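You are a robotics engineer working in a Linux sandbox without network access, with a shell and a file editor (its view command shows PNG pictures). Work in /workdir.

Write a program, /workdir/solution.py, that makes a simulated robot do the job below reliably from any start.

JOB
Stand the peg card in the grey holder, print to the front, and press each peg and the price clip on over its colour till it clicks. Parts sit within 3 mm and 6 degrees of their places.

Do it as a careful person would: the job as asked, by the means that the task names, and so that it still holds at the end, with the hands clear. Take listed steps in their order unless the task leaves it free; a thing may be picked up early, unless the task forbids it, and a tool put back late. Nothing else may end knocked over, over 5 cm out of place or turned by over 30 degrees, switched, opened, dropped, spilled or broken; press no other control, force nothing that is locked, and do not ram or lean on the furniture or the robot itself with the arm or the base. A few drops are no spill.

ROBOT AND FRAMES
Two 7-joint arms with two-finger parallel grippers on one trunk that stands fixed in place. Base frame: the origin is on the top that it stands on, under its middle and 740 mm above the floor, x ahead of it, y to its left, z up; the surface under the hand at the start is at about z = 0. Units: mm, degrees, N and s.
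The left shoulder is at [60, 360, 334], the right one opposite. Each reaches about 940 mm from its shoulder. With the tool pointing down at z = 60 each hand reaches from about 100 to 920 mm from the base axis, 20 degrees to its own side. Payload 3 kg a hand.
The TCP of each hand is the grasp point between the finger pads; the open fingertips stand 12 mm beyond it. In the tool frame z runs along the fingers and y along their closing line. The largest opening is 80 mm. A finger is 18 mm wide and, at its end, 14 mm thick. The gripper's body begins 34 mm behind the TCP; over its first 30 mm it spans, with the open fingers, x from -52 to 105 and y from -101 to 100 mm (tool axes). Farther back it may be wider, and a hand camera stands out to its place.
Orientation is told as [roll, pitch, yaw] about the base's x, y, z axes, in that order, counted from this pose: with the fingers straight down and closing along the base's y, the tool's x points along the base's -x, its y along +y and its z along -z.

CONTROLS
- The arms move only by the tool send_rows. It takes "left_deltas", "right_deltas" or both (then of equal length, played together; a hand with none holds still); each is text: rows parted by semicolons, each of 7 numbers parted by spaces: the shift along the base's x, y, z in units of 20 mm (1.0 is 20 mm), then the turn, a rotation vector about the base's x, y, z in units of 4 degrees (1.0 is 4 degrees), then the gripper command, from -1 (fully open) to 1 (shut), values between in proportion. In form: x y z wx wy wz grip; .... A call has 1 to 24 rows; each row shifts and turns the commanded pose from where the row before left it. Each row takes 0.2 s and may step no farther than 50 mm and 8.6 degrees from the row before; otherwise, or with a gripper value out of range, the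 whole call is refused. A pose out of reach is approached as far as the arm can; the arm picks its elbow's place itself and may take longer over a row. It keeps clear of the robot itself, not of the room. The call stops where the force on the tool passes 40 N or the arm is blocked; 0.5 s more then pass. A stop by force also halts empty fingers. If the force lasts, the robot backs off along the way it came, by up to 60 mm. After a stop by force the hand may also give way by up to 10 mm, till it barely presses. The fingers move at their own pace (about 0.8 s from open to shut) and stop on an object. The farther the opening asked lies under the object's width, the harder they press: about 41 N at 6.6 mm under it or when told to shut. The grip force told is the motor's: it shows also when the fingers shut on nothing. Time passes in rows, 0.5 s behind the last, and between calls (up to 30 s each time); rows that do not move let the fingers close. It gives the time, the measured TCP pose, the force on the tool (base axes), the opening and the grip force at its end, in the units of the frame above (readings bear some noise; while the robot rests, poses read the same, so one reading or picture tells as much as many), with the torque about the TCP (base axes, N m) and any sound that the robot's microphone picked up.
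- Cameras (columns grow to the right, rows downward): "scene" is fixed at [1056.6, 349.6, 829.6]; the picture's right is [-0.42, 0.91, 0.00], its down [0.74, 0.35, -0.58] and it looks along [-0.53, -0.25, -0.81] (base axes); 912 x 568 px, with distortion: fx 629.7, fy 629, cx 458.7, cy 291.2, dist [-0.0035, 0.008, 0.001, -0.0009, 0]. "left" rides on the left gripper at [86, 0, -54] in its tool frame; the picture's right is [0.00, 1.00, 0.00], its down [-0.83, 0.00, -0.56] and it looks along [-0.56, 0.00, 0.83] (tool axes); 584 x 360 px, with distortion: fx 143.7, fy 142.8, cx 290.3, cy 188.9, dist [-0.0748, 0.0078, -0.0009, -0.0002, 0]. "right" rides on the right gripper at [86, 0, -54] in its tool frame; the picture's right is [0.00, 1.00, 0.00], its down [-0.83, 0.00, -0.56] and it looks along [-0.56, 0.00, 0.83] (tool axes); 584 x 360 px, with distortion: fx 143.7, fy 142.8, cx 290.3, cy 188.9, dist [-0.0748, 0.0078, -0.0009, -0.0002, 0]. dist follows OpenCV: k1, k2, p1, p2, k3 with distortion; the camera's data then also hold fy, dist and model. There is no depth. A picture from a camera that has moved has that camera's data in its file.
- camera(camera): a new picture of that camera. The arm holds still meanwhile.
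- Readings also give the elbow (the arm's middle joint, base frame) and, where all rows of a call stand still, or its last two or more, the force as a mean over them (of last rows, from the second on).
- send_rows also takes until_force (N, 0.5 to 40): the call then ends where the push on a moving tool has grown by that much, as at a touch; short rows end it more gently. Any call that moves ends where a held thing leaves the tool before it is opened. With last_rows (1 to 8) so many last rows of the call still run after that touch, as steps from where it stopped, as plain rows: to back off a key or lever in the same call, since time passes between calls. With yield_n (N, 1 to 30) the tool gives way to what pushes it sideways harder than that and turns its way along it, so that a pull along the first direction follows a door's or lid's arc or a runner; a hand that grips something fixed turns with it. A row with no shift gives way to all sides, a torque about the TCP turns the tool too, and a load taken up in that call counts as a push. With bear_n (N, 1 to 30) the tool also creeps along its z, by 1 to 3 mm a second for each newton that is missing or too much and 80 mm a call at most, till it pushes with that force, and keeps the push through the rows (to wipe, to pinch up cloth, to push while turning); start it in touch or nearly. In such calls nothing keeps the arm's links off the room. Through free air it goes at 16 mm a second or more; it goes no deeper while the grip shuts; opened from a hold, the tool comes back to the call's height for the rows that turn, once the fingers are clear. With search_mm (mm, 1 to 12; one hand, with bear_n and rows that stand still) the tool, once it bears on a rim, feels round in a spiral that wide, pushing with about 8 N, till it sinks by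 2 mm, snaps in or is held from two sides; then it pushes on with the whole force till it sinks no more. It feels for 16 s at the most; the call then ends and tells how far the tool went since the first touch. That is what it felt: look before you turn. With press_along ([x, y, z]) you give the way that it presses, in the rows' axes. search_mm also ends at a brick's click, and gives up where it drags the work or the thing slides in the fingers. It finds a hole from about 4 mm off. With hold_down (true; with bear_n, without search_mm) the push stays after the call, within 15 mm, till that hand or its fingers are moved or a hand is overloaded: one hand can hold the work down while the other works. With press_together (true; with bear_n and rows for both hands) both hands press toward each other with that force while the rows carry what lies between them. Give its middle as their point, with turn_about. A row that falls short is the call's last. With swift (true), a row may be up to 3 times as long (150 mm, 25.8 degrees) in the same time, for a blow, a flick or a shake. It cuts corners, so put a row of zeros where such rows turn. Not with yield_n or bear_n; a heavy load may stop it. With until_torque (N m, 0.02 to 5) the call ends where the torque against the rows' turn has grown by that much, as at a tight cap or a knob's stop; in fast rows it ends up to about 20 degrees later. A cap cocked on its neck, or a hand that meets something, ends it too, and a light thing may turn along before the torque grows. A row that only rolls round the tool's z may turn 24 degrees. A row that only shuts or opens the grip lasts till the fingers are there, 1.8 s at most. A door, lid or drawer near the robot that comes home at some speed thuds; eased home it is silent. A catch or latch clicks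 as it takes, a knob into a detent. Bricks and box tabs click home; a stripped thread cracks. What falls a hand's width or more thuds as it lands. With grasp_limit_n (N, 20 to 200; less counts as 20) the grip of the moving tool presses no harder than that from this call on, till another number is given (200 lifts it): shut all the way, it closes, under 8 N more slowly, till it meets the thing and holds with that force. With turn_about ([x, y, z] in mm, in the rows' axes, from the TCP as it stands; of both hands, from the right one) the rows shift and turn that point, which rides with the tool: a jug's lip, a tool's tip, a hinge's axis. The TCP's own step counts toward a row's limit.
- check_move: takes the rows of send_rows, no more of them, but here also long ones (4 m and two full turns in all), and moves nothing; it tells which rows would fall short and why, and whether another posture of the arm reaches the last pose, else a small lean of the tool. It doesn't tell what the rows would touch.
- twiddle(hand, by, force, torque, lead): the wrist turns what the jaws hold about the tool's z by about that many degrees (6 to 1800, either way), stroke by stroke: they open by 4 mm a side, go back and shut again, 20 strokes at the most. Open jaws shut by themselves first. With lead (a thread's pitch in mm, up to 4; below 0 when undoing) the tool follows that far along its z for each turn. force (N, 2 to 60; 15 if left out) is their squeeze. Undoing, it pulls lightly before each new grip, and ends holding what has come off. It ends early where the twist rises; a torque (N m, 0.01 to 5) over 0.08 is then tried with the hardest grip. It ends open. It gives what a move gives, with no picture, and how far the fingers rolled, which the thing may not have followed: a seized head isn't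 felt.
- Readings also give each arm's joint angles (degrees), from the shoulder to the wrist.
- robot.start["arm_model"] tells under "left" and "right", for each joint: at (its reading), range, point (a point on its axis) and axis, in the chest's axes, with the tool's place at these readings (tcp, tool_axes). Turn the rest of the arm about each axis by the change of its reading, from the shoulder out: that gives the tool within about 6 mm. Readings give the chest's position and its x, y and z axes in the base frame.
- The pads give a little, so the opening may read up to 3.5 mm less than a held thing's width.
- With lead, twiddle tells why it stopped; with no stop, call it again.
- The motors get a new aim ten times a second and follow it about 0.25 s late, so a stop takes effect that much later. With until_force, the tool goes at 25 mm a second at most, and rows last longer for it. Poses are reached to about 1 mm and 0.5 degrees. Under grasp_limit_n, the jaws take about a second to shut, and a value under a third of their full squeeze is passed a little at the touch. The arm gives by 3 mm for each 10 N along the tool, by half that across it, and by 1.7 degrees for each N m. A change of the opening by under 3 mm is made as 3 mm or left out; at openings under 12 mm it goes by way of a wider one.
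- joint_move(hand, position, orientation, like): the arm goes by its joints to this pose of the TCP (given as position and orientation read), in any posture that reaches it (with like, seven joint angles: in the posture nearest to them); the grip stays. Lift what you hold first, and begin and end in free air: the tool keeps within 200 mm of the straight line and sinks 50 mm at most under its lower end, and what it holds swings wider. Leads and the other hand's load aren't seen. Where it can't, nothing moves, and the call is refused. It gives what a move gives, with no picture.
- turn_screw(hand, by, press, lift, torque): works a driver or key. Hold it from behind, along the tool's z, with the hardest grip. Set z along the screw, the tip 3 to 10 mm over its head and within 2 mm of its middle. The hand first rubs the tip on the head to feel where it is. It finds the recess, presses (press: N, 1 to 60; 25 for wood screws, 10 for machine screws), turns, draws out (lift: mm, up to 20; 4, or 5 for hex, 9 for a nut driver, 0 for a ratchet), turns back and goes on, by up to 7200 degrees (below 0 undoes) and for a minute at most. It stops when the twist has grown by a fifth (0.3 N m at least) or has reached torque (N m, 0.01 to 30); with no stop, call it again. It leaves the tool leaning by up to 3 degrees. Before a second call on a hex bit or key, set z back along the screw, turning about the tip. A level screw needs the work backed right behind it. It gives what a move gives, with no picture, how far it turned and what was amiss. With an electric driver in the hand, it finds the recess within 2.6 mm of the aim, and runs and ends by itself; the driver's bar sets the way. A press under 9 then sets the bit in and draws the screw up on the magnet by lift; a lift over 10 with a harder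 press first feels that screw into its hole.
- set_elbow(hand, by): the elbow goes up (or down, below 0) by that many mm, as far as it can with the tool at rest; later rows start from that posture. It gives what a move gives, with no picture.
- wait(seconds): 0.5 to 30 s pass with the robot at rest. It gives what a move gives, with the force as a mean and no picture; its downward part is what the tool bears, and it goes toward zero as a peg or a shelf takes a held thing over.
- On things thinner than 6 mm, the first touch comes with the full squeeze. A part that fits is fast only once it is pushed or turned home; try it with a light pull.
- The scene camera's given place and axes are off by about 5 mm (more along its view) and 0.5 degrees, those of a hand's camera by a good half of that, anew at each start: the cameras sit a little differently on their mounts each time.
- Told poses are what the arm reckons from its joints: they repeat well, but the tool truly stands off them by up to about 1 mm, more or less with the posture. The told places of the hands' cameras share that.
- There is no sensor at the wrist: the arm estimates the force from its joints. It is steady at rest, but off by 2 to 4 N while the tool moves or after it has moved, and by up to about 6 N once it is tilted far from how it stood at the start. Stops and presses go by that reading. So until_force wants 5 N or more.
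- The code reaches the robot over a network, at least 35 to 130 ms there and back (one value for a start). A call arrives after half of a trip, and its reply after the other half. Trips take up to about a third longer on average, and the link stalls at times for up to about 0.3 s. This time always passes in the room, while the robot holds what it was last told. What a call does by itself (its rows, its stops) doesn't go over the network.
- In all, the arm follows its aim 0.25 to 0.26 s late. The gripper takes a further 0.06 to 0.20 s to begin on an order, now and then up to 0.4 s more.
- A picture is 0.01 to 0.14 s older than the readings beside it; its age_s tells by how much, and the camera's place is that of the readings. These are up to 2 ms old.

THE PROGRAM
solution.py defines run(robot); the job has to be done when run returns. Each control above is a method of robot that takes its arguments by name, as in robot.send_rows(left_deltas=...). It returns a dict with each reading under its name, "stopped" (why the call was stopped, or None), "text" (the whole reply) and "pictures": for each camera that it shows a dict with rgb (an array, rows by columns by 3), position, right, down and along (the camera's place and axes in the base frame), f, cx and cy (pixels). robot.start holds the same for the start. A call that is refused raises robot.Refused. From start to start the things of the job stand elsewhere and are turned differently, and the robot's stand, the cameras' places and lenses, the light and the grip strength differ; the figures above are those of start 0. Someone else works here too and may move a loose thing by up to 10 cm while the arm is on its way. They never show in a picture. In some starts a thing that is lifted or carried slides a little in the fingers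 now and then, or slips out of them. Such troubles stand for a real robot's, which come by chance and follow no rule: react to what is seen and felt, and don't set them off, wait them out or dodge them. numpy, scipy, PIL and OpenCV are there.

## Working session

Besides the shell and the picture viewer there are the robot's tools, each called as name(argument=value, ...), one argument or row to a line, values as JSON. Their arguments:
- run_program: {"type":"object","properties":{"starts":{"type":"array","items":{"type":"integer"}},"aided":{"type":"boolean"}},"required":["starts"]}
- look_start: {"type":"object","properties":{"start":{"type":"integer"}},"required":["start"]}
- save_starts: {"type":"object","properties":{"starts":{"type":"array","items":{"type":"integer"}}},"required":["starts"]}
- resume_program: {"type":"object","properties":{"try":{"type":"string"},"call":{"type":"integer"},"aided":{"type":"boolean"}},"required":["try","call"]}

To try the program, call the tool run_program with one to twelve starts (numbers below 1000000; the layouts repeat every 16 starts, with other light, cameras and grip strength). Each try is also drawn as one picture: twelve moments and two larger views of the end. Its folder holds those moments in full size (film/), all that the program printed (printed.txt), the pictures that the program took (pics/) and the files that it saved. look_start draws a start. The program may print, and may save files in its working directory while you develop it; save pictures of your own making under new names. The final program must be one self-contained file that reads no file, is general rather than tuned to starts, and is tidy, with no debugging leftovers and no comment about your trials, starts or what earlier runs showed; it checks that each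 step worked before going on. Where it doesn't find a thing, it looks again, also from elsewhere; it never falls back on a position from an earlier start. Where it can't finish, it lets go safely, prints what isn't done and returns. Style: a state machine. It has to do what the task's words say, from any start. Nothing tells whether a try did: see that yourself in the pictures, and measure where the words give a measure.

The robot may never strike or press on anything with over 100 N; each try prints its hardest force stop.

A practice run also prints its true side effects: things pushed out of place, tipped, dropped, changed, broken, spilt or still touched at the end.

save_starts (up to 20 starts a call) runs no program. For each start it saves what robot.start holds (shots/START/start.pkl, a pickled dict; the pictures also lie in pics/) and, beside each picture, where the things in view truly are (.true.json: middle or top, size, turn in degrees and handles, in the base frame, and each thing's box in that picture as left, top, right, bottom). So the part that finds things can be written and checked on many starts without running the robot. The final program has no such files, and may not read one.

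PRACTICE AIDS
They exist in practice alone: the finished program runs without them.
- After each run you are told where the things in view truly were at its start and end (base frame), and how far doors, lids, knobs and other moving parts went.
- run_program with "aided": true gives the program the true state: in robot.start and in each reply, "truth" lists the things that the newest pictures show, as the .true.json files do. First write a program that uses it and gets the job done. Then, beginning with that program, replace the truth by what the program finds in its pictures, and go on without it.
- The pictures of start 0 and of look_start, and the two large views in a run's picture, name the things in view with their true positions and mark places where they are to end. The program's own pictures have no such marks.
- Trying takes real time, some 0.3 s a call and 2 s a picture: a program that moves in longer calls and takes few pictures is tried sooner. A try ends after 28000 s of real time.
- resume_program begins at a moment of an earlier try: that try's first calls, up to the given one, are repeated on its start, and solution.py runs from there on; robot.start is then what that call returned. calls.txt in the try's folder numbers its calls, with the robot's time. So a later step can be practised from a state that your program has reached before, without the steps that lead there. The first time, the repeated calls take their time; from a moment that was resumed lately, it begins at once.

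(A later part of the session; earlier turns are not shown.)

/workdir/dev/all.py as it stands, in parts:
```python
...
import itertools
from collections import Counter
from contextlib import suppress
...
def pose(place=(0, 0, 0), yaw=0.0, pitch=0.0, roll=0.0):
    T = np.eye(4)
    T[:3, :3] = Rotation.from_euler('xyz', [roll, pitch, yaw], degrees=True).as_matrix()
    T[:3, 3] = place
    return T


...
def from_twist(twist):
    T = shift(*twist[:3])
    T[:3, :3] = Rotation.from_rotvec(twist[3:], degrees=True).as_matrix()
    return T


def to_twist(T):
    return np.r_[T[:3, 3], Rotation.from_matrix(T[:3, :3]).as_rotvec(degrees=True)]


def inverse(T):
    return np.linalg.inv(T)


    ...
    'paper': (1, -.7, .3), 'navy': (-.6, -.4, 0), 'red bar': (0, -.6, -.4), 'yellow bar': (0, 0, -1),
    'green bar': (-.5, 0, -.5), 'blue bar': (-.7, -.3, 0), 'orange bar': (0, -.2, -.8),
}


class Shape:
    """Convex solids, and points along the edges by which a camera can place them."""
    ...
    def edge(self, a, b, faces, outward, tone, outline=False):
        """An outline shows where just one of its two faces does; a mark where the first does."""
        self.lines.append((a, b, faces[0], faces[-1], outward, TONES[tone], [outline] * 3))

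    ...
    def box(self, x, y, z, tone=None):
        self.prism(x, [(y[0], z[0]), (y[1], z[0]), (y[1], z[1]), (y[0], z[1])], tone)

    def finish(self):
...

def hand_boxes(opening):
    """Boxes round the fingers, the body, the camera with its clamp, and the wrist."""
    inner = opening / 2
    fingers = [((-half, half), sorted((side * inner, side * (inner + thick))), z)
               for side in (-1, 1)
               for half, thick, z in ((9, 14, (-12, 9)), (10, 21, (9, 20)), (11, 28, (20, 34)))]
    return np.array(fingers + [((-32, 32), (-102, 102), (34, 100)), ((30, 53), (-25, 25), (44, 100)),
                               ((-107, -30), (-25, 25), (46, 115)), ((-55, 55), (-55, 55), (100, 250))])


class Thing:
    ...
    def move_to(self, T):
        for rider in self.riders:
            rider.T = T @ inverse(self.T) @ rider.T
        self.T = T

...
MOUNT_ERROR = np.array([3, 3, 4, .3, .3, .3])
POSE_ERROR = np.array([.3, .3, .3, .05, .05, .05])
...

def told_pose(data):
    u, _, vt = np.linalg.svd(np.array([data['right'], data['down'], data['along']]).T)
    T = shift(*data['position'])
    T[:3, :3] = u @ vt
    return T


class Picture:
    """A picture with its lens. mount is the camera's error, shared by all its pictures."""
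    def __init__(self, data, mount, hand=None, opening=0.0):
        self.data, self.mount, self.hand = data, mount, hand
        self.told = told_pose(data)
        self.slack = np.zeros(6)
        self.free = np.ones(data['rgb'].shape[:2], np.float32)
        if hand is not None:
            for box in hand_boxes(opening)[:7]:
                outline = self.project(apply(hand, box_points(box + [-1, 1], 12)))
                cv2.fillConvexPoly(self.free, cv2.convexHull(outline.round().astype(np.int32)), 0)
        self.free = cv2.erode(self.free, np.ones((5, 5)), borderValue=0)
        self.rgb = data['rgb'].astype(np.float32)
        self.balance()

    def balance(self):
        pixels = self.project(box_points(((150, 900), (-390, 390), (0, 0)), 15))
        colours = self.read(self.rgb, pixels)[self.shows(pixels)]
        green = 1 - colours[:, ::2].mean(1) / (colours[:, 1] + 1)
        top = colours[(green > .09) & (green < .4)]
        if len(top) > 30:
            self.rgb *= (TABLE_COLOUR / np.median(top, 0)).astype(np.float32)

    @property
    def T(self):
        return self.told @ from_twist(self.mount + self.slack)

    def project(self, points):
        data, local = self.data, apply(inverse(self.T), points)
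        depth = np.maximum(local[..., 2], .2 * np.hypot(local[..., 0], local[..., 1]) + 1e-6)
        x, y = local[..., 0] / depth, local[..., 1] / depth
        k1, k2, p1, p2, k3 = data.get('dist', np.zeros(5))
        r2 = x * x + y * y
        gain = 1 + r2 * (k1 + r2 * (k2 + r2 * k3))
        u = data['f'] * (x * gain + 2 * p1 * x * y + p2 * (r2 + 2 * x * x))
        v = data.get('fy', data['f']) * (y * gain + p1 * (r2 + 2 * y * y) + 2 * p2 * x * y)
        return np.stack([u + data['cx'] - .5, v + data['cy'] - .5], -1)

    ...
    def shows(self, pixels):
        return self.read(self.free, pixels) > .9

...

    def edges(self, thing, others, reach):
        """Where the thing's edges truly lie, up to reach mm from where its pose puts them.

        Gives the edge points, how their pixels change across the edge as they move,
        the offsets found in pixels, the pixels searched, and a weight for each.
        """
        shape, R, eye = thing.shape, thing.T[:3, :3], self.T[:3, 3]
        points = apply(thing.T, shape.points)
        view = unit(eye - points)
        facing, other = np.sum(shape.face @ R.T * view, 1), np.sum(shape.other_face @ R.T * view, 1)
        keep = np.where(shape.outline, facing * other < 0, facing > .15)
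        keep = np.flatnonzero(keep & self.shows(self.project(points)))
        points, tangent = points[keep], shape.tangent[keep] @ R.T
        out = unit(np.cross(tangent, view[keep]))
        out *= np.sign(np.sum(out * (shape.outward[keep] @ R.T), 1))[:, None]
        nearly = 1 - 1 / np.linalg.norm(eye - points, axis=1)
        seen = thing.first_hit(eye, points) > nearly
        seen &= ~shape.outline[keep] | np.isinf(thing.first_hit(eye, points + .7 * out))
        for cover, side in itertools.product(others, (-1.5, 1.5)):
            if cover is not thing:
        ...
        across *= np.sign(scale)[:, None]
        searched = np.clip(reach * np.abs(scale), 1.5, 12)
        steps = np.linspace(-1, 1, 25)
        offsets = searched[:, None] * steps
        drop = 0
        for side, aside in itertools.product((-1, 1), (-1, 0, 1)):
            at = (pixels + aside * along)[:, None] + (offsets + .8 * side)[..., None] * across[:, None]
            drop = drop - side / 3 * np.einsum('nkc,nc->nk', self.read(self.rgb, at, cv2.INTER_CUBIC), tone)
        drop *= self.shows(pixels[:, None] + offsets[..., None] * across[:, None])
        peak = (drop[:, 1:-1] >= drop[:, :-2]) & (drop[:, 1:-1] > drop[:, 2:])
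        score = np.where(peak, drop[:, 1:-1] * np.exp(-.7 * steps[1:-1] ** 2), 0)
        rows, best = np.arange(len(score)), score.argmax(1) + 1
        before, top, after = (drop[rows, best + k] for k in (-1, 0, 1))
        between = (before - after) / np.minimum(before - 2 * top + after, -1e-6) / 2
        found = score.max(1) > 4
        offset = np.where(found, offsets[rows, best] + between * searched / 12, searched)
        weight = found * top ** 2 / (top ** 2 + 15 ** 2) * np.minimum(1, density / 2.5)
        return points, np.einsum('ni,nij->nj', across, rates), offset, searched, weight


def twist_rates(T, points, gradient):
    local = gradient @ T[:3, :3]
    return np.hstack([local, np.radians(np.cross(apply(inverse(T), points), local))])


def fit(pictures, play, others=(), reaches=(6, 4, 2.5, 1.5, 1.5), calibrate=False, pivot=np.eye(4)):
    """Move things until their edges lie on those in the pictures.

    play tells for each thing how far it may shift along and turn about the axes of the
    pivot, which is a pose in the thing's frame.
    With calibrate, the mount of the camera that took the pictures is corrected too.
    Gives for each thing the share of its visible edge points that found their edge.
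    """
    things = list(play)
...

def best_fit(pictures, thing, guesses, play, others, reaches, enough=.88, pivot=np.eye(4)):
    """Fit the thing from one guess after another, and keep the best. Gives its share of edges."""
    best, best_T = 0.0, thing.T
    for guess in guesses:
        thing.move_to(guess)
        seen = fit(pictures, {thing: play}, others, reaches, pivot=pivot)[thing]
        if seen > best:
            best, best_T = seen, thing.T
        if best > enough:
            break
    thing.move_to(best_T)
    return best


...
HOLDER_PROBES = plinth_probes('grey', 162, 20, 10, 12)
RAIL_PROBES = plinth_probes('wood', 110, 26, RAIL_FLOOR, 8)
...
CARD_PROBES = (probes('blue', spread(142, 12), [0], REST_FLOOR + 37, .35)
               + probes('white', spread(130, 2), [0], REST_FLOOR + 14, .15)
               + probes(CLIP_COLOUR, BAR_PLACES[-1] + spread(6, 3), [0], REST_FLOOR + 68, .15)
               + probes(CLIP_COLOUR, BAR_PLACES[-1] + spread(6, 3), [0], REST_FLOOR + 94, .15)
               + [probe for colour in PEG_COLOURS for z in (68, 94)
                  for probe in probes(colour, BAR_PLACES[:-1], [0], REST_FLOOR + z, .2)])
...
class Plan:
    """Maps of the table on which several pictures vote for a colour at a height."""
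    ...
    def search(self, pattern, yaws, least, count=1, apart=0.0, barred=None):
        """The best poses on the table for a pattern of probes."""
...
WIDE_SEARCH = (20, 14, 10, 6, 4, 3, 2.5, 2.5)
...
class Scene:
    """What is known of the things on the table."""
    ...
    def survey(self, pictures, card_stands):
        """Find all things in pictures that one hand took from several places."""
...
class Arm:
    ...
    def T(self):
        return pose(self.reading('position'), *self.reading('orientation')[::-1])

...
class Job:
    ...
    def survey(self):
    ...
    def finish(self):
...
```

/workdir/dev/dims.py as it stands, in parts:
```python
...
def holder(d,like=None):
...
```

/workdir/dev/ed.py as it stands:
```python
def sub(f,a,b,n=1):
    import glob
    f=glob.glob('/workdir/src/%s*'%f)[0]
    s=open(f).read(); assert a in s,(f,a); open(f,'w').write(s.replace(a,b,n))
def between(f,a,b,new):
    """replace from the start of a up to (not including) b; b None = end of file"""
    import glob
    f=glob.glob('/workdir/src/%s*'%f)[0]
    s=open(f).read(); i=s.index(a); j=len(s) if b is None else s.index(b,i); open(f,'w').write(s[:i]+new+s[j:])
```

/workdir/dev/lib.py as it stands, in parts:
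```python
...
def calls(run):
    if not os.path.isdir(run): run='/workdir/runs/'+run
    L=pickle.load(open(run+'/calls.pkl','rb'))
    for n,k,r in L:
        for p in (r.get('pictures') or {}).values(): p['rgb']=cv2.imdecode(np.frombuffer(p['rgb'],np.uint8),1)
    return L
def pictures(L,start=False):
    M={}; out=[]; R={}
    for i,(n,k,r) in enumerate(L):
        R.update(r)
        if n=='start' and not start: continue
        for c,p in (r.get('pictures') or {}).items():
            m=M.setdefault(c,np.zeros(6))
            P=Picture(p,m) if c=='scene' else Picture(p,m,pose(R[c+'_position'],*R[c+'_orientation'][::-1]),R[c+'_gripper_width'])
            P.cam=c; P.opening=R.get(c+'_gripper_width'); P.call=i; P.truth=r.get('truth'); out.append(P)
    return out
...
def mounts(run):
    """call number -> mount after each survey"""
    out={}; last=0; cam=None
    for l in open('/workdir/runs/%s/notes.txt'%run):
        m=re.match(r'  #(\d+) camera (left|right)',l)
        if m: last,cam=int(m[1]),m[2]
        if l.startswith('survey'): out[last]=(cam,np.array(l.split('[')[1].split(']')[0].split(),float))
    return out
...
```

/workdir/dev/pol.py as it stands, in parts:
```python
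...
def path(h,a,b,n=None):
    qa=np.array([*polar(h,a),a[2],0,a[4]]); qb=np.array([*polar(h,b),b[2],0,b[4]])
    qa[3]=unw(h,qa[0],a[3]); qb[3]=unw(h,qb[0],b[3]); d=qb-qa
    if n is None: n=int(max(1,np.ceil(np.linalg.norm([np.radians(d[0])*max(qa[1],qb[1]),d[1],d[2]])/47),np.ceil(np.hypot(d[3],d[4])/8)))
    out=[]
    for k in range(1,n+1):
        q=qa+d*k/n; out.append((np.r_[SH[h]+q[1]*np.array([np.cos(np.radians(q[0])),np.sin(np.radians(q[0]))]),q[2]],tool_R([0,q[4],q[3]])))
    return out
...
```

```bash
cd /workdir/dev && cat > t.py <<'E'
from lib import *
seen=set(); out=[]
for run in sorted(os.listdir('../runs')):
    s=int(run.split('start')[1])
    if s in seen or not os.path.exists('../runs/%s/calls.pkl'%run): continue
    r=pickle.load(open('../runs/%s/calls.pkl'%run,'rb'))[0][2]
    if 'arm_model' not in r: continue
    seen.add(s)
    for p in r['pictures'].values(): p['rgb']=cv2.imdecode(np.frombuffer(p['rgb'],np.uint8),1)
    P=[Picture(p,np.zeros(6)) if c=='scene' else Picture(p,np.zeros(6),pose(r[c+'_position'],*r[c+'_orientation'][::-1]),80) for c,p in r['pictures'].items()]
    plan=Plan(P); true=1 if s%16 in (0,14) else -1
    card=plan.search(CARD_PROBES,range(0,360,4),-1)[0]
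    rail=plan.search(RAIL_PROBES,range(-90,90,6),-1,2,100)
    hold=plan.search(HOLDER_PROBES,range(-90,90,6),-1)[0]
    out.append('%d:%d %d,%d h%d'%(s,round(-card[1,1]*true),rail[0][1,3]*true,rail[1][1,3]*true,hold[1,3]*true))
print(' | '.join(out))
E
python t.py
```

```text
0:1 198,174 h48 | 1:1 183,165 h39 | 2:1 303,201 h99 | 3:1 198,192 h96 | 4:1 192,-48 h51 | 5:1 222,252 h42 | 6:1 261,141 h51 | 7:1 195,126 h51 | 10:1 150,153 h48 | 11:1 147,180 h57 | 12:1 186,-189 h51 | 13:1 249,168 h42 | 14:1 201,174 h51 | 15:1 189,195 h51 | 8:1 192,255 h105 | 9:1 177,147 h48 | 16:1 219,198 h54 | 17:1 198,-60 h48 | 18:1 198,267 h99 | 23:1 201,132 h51 | 24:1 246,189 h96 | 28:1 201,162 h57 | 29:1 252,165 h51 | 30:1 210,228 h57 | 100002:1 201,279 h99 | 200014:1 207,-15 h51 | 300008:1 189,309 h102 | 400001:1 195,-48 h42 | 500006:1 258,138 h51 | 600009:1 144,171 h36 | 700010:1 147,159 h51 | 800015:1 192,186 h48 | 32:1 198,-30 h54 | 35:1 192,201 h105 | 37:1 252,225 h48 | 43:1 174,-72 h51 | 1600:1 201,162 h51 | 1601:0 189,177 h51 | 1602:1 204,297 h102 | 1603:1 201,192 h96 | 1604:1 195,246 h51 | 1605:1 261,234 h51 | 1606:1 -39,144 h51 | 1608:1 180,240 h84 | 1611:1 135,171 h45 | 1612:1 168,18 h48 | 1613:1 255,177 h60 | 1614:1 204,153 h51
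```

```bash
cd /workdir/dev && python - <<'E'
from ed import *
sub('20',"""'orange bar': (0, -.2, -.8),
""","""'orange bar': (0, -.2, -.8),
    'dark': (-.3, -.4, -.3),
""")
sub('20','def hand_boxes(opening):','''def pads_shape(opening):
    """The black pads of the fingers, as the camera on their own hand sees them."""
    shape, near = Shape(1.5), [(-1, 0, 0)]
    for side in (-1, 1):
        inner, outer = side * (opening / 2 + 2.5), side * (opening / 2 + 9.05)
        shape.box((-9, 9), (inner, outer), (-9, 5.45))
        shape.edge((-9, inner, -9), (-9, outer, -9), near, (0, 0, -1), 'dark')
        shape.edge((9, inner, 5.45), (9, outer, 5.45), near, (0, 0, 1), 'dark')
        shape.edge((-9, outer, -8), (-9, outer, 5), near, (0, side, 0), 'dark')
    return shape.finish()


def hand_boxes(opening):''')
sub('30','''    def project(self, points):''','''    @property
    def pads(self):
        """The pads go with the camera wherever the arm truly is, so they tell its mount alone."""
        return Thing('pads', pads_shape(self.opening), self.T @ inverse(self.told @ from_twist(self.mount)) @ self.hand)

    def project(self, points):''')
sub('30','self.data, self.mount, self.hand = data, mount, hand','self.data, self.mount, self.hand, self.opening = data, mount, hand, opening')
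between('30','def fit(pictures','def best_fit(','''def add_edges(equations, found, frames):
    """Add edges to normal equations in the twists of some frames, given as (number, pose, sign)."""
    points, gradient, offset, searched, weight = found
    rates = np.hstack([sign * twist_rates(T, points, gradient) for _, T, sign in frames])
    columns = [6 * number + i for number, _, _ in frames for i in range(6)]
    weight = 4 * weight / (1 + (offset / (.3 * searched)) ** 2)
    equations[np.ix_(columns, columns + [-1])] += (rates.T * weight) @ np.c_[rates, offset]


def fit(pictures, play, others=(), reaches=(6, 4, 2.5, 1.5, 1.5), calibrate=False, pivot=np.eye(4)):
    """Move things until their edges lie on those in the pictures.

    play tells for each thing how far it may shift along and turn about the axes of the
    pivot, which is a pose in the thing's frame. With calibrate, the mount of the camera
    that took the pictures is corrected too. Gives for each thing the share of its visible
    edge points that found their edge.
    """
    things = list(play)
    pieces = [(i, thing, piece) for i, thing in enumerate(things) for piece in (thing, *thing.riders)]
    others, mount = {*others, *things}, len(things)
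    first = [thing.T @ pivot for thing in things]
    spread = [*play.values(), MOUNT_ERROR * calibrate] + [POSE_ERROR * (len(pictures) > 1)] * len(pictures)
    stiffness = np.maximum(np.concatenate(spread), 1e-4) ** -2.
    for reach in reaches:
        state = np.concatenate([to_twist(inverse(T) @ thing.T @ pivot) for T, thing in zip(first, things)]
                               + [pictures[0].mount * calibrate] + [p.slack for p in pictures])
        equations = np.c_[np.diag(stiffness), -stiffness * state]
        hits = {thing: [] for thing in things}
        for k, picture in enumerate(pictures):
            camera = [(mount, picture.T, -1), (mount + 1 + k, picture.T, -1)]
            if calibrate and (found := picture.edges(picture.pads, (), min(reach, 6))):
                add_edges(equations, found, camera[:1])
            for i, thing, piece in pieces:
                if found := picture.edges(piece, others, reach):
                    add_edges(equations, found, [(i, thing.T @ pivot, 1)] + camera)
                    hits[thing].extend((np.abs(found.offset) < 1) & (found.weight > 0))
        steps = np.linalg.solve(equations[:, :-1], equations[:, -1]).reshape(-1, 6)
        for thing, step in zip(things, steps):
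            thing.move_to(thing.T @ pivot @ from_twist(step) @ inverse(pivot))
        pictures[0].mount += steps[mount] * calibrate
        for picture, step in zip(pictures, steps[mount + 1:]):
            picture.slack += step
    return {thing: np.sum(found) / max(len(found), 8) for thing, found in hits.items()}


''')
sub('30',"return points, np.einsum('ni,nij->nj', across, rates), offset, searched, weight","return Edges(points, np.einsum('ni,nij->nj', across, rates), offset, searched, weight)")
sub('30','''        """Where the thing's edges truly lie, up to reach mm from where its pose puts them.

        Gives the edge points, how their pixels change across the edge as they move,
        the offsets found in pixels, the pixels searched, and a weight for each.
        """
''','''        """Where the thing's edges truly lie, up to reach mm from where its pose puts them."""
''')
sub('30','''

def told_pose(data):''','''
# Points on edges, how their pixels change across the edge as they move, the offsets
# found there in pixels, how many pixels were searched, and a weight for each.
Edges = namedtuple('Edges', 'points gradient offset searched weight')


def told_pose(data):''')
sub('10','import Counter','import Counter, namedtuple')
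E
cat > t.py <<'E'
from lib import *
truth={1600:(500,50),1602:(450,-100),1603:(550,-100),1604:(500,-50),1605:(500,-50),1606:(500,-50),1608:(500,-100),1611:(500,-50),1612:(400,-50),1613:(550,-50),1614:(500,50)}
for s in list(truth)[int(sys.argv[1])::2]:
    run='019_start%d'%s; L=calls(run); PP=pictures(L,True); P=[p for p in PP if p.call>0]; old=list(mounts(run).values())[0][1]
    p0=[p for p in PP if p.call==0 and p.cam==P[0].cam]
    fit(p0,{},(),(6,6,6,4,3,2,2),calibrate=True); m0=p0[0].mount.copy()
    sc=Scene(); sc.survey(P[:4],False)
    print(s,old,m0,P[0].mount,sc.holder.T[:2,3]-truth[s])
    if s==1612:
        A={p.call:p for p in P}; p0=[p for p in PP if p.call==0 and p.cam=='left']; fit(p0,{},(),(6,6,6,4,3,2,2),calibrate=True)
        for c in (392,415):
            clip=sc.waiting[-1]; print(p0[0].mount,fit([A[c]],{clip:(4,4,0,0,0,1)},sc.rails).values(),clip.T[:2,3])
E
python t.py 0 & python t.py 1; wait
```

```text
1602 [-0.05  1.8  -1.75 -0.1   0.19  0.14] [0. 0. 0. 0. 0. 0.] [-0.05  1.8  -1.75 -0.1   0.19  0.14] [ 0.49 -0.38]
1604 [-1.78  0.16 -5.14 -0.09 -0.34  0.23] [0. 0. 0. 0. 0. 0.] [-1.78  0.16 -5.14 -0.09 -0.34  0.23] [0.03 0.31]
1606 [-0.19  0.6   6.98  0.22  0.25  0.06] [0. 0. 0. 0. 0. 0.] [-0.19  0.6   6.98  0.22  0.25  0.06] [ 0.29 -0.32]
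1611 [ 0.59  2.92  0.31  0.56 -0.25  0.03] [0. 0. 0. 0. 0. 0.] [ 0.59  2.92  0.31  0.56 -0.25  0.03] [0.32 0.26]
1613 [-0.18  0.26 -5.76  0.41  0.17 -0.13] [0. 0. 0. 0. 0. 0.] [-0.18  0.26 -5.76  0.41  0.17 -0.13] [0.1  0.41]
1600 [1.77 0.01 3.85 0.36 0.26 0.02] [0. 0. 0. 0. 0. 0.] [1.77 0.01 3.85 0.36 0.26 0.02] [0.43 0.05]
1603 [-3.72 -0.41 -0.47 -0.11  0.15 -0.11] [0. 0. 0. 0. 0. 0.] [-3.72 -0.41 -0.47 -0.11  0.15 -0.11] [ 0.46 -0.09]
1605 [-2.    1.08 -2.19  0.42 -0.18  0.03] [0. 0. 0. 0. 0. 0.] [-2.    1.08 -2.19  0.42 -0.18  0.03] [0.16 0.87]
1608 [-0.22 -0.48  2.6   0.15  0.1   0.37] [0. 0. 0. 0. 0. 0.] [-0.22 -0.48  2.6   0.15  0.1   0.37] [0.75 0.46]
1612 [-2.19  0.14 -0.06  0.24 -0.14 -0.01] [0. 0. 0. 0. 0. 0.] [-2.19  0.14 -0.06  0.24 -0.14 -0.01] [0.14 0.45]
[0. 0. 0. 0. 0. 0.] dict_values([np.float64(0.8421052631578947)]) [681.63 -54.67]
[0. 0. 0. 0. 0. 0.] dict_values([np.float64(0.7894736842105263)]) [677.87 -57.19]
1614 [-0.97 -0.48 -1.48  0.03 -0.17 -0.01] [0. 0. 0. 0. 0. 0.] [-0.97 -0.48 -1.48  0.03 -0.17 -0.01] [ 0.92 -0.23]
```

```bash
cd /workdir/dev && python - <<'E'
from ed import *
sub('30','def edges(self, thing, others, reach):','def edges(self, thing, others, reach, on_hand=False):')
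sub('30','keep = np.flatnonzero(keep & self.shows(self.project(points)))','keep = np.flatnonzero(keep & (self.shows(self.project(points)) | on_hand))')
sub('30','drop *= self.shows(pixels[:, None] + offsets[..., None] * across[:, None])','drop *= self.shows(pixels[:, None] + offsets[..., None] * across[:, None]) | on_hand')
sub('30','min(reach, 6))','min(reach, 6), on_hand=True)')
E
python t.py 0 & python t.py 1; wait
```

```text
1602 [-0.05  1.8  -1.75 -0.1   0.19  0.14] [ 0.19  1.16 -1.78 -0.02  0.14  0.14] [ 0.36  1.11 -1.69 -0.16  0.16  0.18] [ 0.38 -0.46]
1604 [-1.78  0.16 -5.14 -0.09 -0.34  0.23] [-1.95 -0.02 -4.74 -0.03 -0.1   0.06] [-1.27 -0.01 -5.27 -0.12 -0.4   0.3 ] [0.05 0.32]
1606 [-0.19  0.6   6.98  0.22  0.25  0.06] [0.08 1.1  7.02 0.11 0.05 0.19] [-0.3   1.24  6.55  0.29  0.25  0.1 ] [ 0.36 -0.23]
1611 [ 0.59  2.92  0.31  0.56 -0.25  0.03] [-0.13  1.86  0.78  0.02  0.02 -0.03] [ 0.46  2.99  0.15  0.57 -0.24  0.04] [0.29 0.29]
1613 [-0.18  0.26 -5.76  0.41  0.17 -0.13] [ 0.16 -0.15 -5.58 -0.01  0.03 -0.  ] [-0.26  0.64 -5.95  0.45  0.19 -0.12] [0.15 0.45]
1600 [1.77 0.01 3.85 0.36 0.26 0.02] [ 1.6  -0.63  3.69  0.03  0.16  0.19] [ 1.28 -0.04  3.27  0.35  0.33  0.03] [0.41 0.04]
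1603 [-3.72 -0.41 -0.47 -0.11  0.15 -0.11] [-3.25 -1.02 -1.38 -0.07 -0.02  0.04] [-4.14 -1.16 -1.23 -0.2   0.18 -0.06] [ 0.69 -0.23]
1605 [-2.    1.08 -2.19  0.42 -0.18  0.03] [-2.83  0.49 -2.87  0.04 -0.05  0.03] [-2.39  1.01 -2.97  0.41 -0.15  0.01] [0.18 0.82]
1608 [-0.22 -0.48  2.6   0.15  0.1   0.37] [ 0.03 -1.02  2.71  0.04  0.09  0.17] [ 0.62 -0.66  2.61  0.13  0.02  0.44] [0.55 0.42]
1612 [-2.19  0.14 -0.06  0.24 -0.14 -0.01] [-2.22 -0.06 -0.03  0.05 -0.08 -0.07] [-1.97  0.15 -0.04  0.25 -0.16  0.01] [0.09 0.49]
[ 0.65  1.82 -7.92 -0.02 -0.   -0.01] dict_values([np.float64(0.9298245614035088)]) [679.06 -56.09]
[ 0.65  1.82 -7.92 -0.02 -0.   -0.01] dict_values([np.float64(0.8103448275862069)]) [678.87 -56.32]
1614 [-0.97 -0.48 -1.48  0.03 -0.17 -0.01] [-1.54 -0.26 -1.17  0.02 -0.01  0.04] [-1.53 -0.39 -1.21  0.05 -0.13  0.12] [ 0.72 -0.15]
```

```bash
cd /workdir/dev && cat > t.py <<'E'
from lib import *
seen=set(); out=[]; D=[]
for run in sorted(os.listdir('../runs'))[::-1]:
    s=int(run.split('start')[1])
    if s in seen or not os.path.exists('../runs/%s/calls.pkl'%run): continue
    r=pickle.load(open('../runs/%s/calls.pkl'%run,'rb'))[0][2]
    if 'arm_model' not in r: continue
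    seen.add(s); M=list(mounts(run).values())[:1] if os.path.exists('../runs/%s/notes.txt'%run) and run>'013' else []
    for c in ('left','right'):
        p=r['pictures'][c]; p['rgb']=cv2.imdecode(np.frombuffer(p['rgb'],np.uint8),1)
        P=Picture(p,np.zeros(6),pose(r[c+'_position'],*r[c+'_orientation'][::-1]),r[c+'_gripper_width'])
        fit([P],{},(),WIDE_SEARCH,calibrate=True); f=P.edges(P.pads,(),2,True); sup=np.mean((abs(f.offset)<1)&(f.weight>0))
        if sup<.85: print(s,c,sup,P.mount)
        if M and M[0][0]==c:
            m=M[0][1]; D.append(P.mount[:3]+np.cross(np.radians(P.mount[3:]),(0,40,93))-m[:3]-np.cross(np.radians(m[3:]),(0,40,93)))
D=np.array(D); print(len(seen),len(D),D.mean(0),D.std(0),abs(D).max(0))
E
python t.py
```

```text
1600 right 0.71875 [-0.45  4.29  1.44  0.14 -0.16 -0.26]Traceback (most recent call last):
  File "/workdir/dev/t.py", line 10, in <module>
    p=r['pictures'][c]; p['rgb']=cv2.imdecode(np.frombuffer(p['rgb'],np.uint8),1)
      ~~~~~~~~~~~~~^^^
KeyError: 'left'
```

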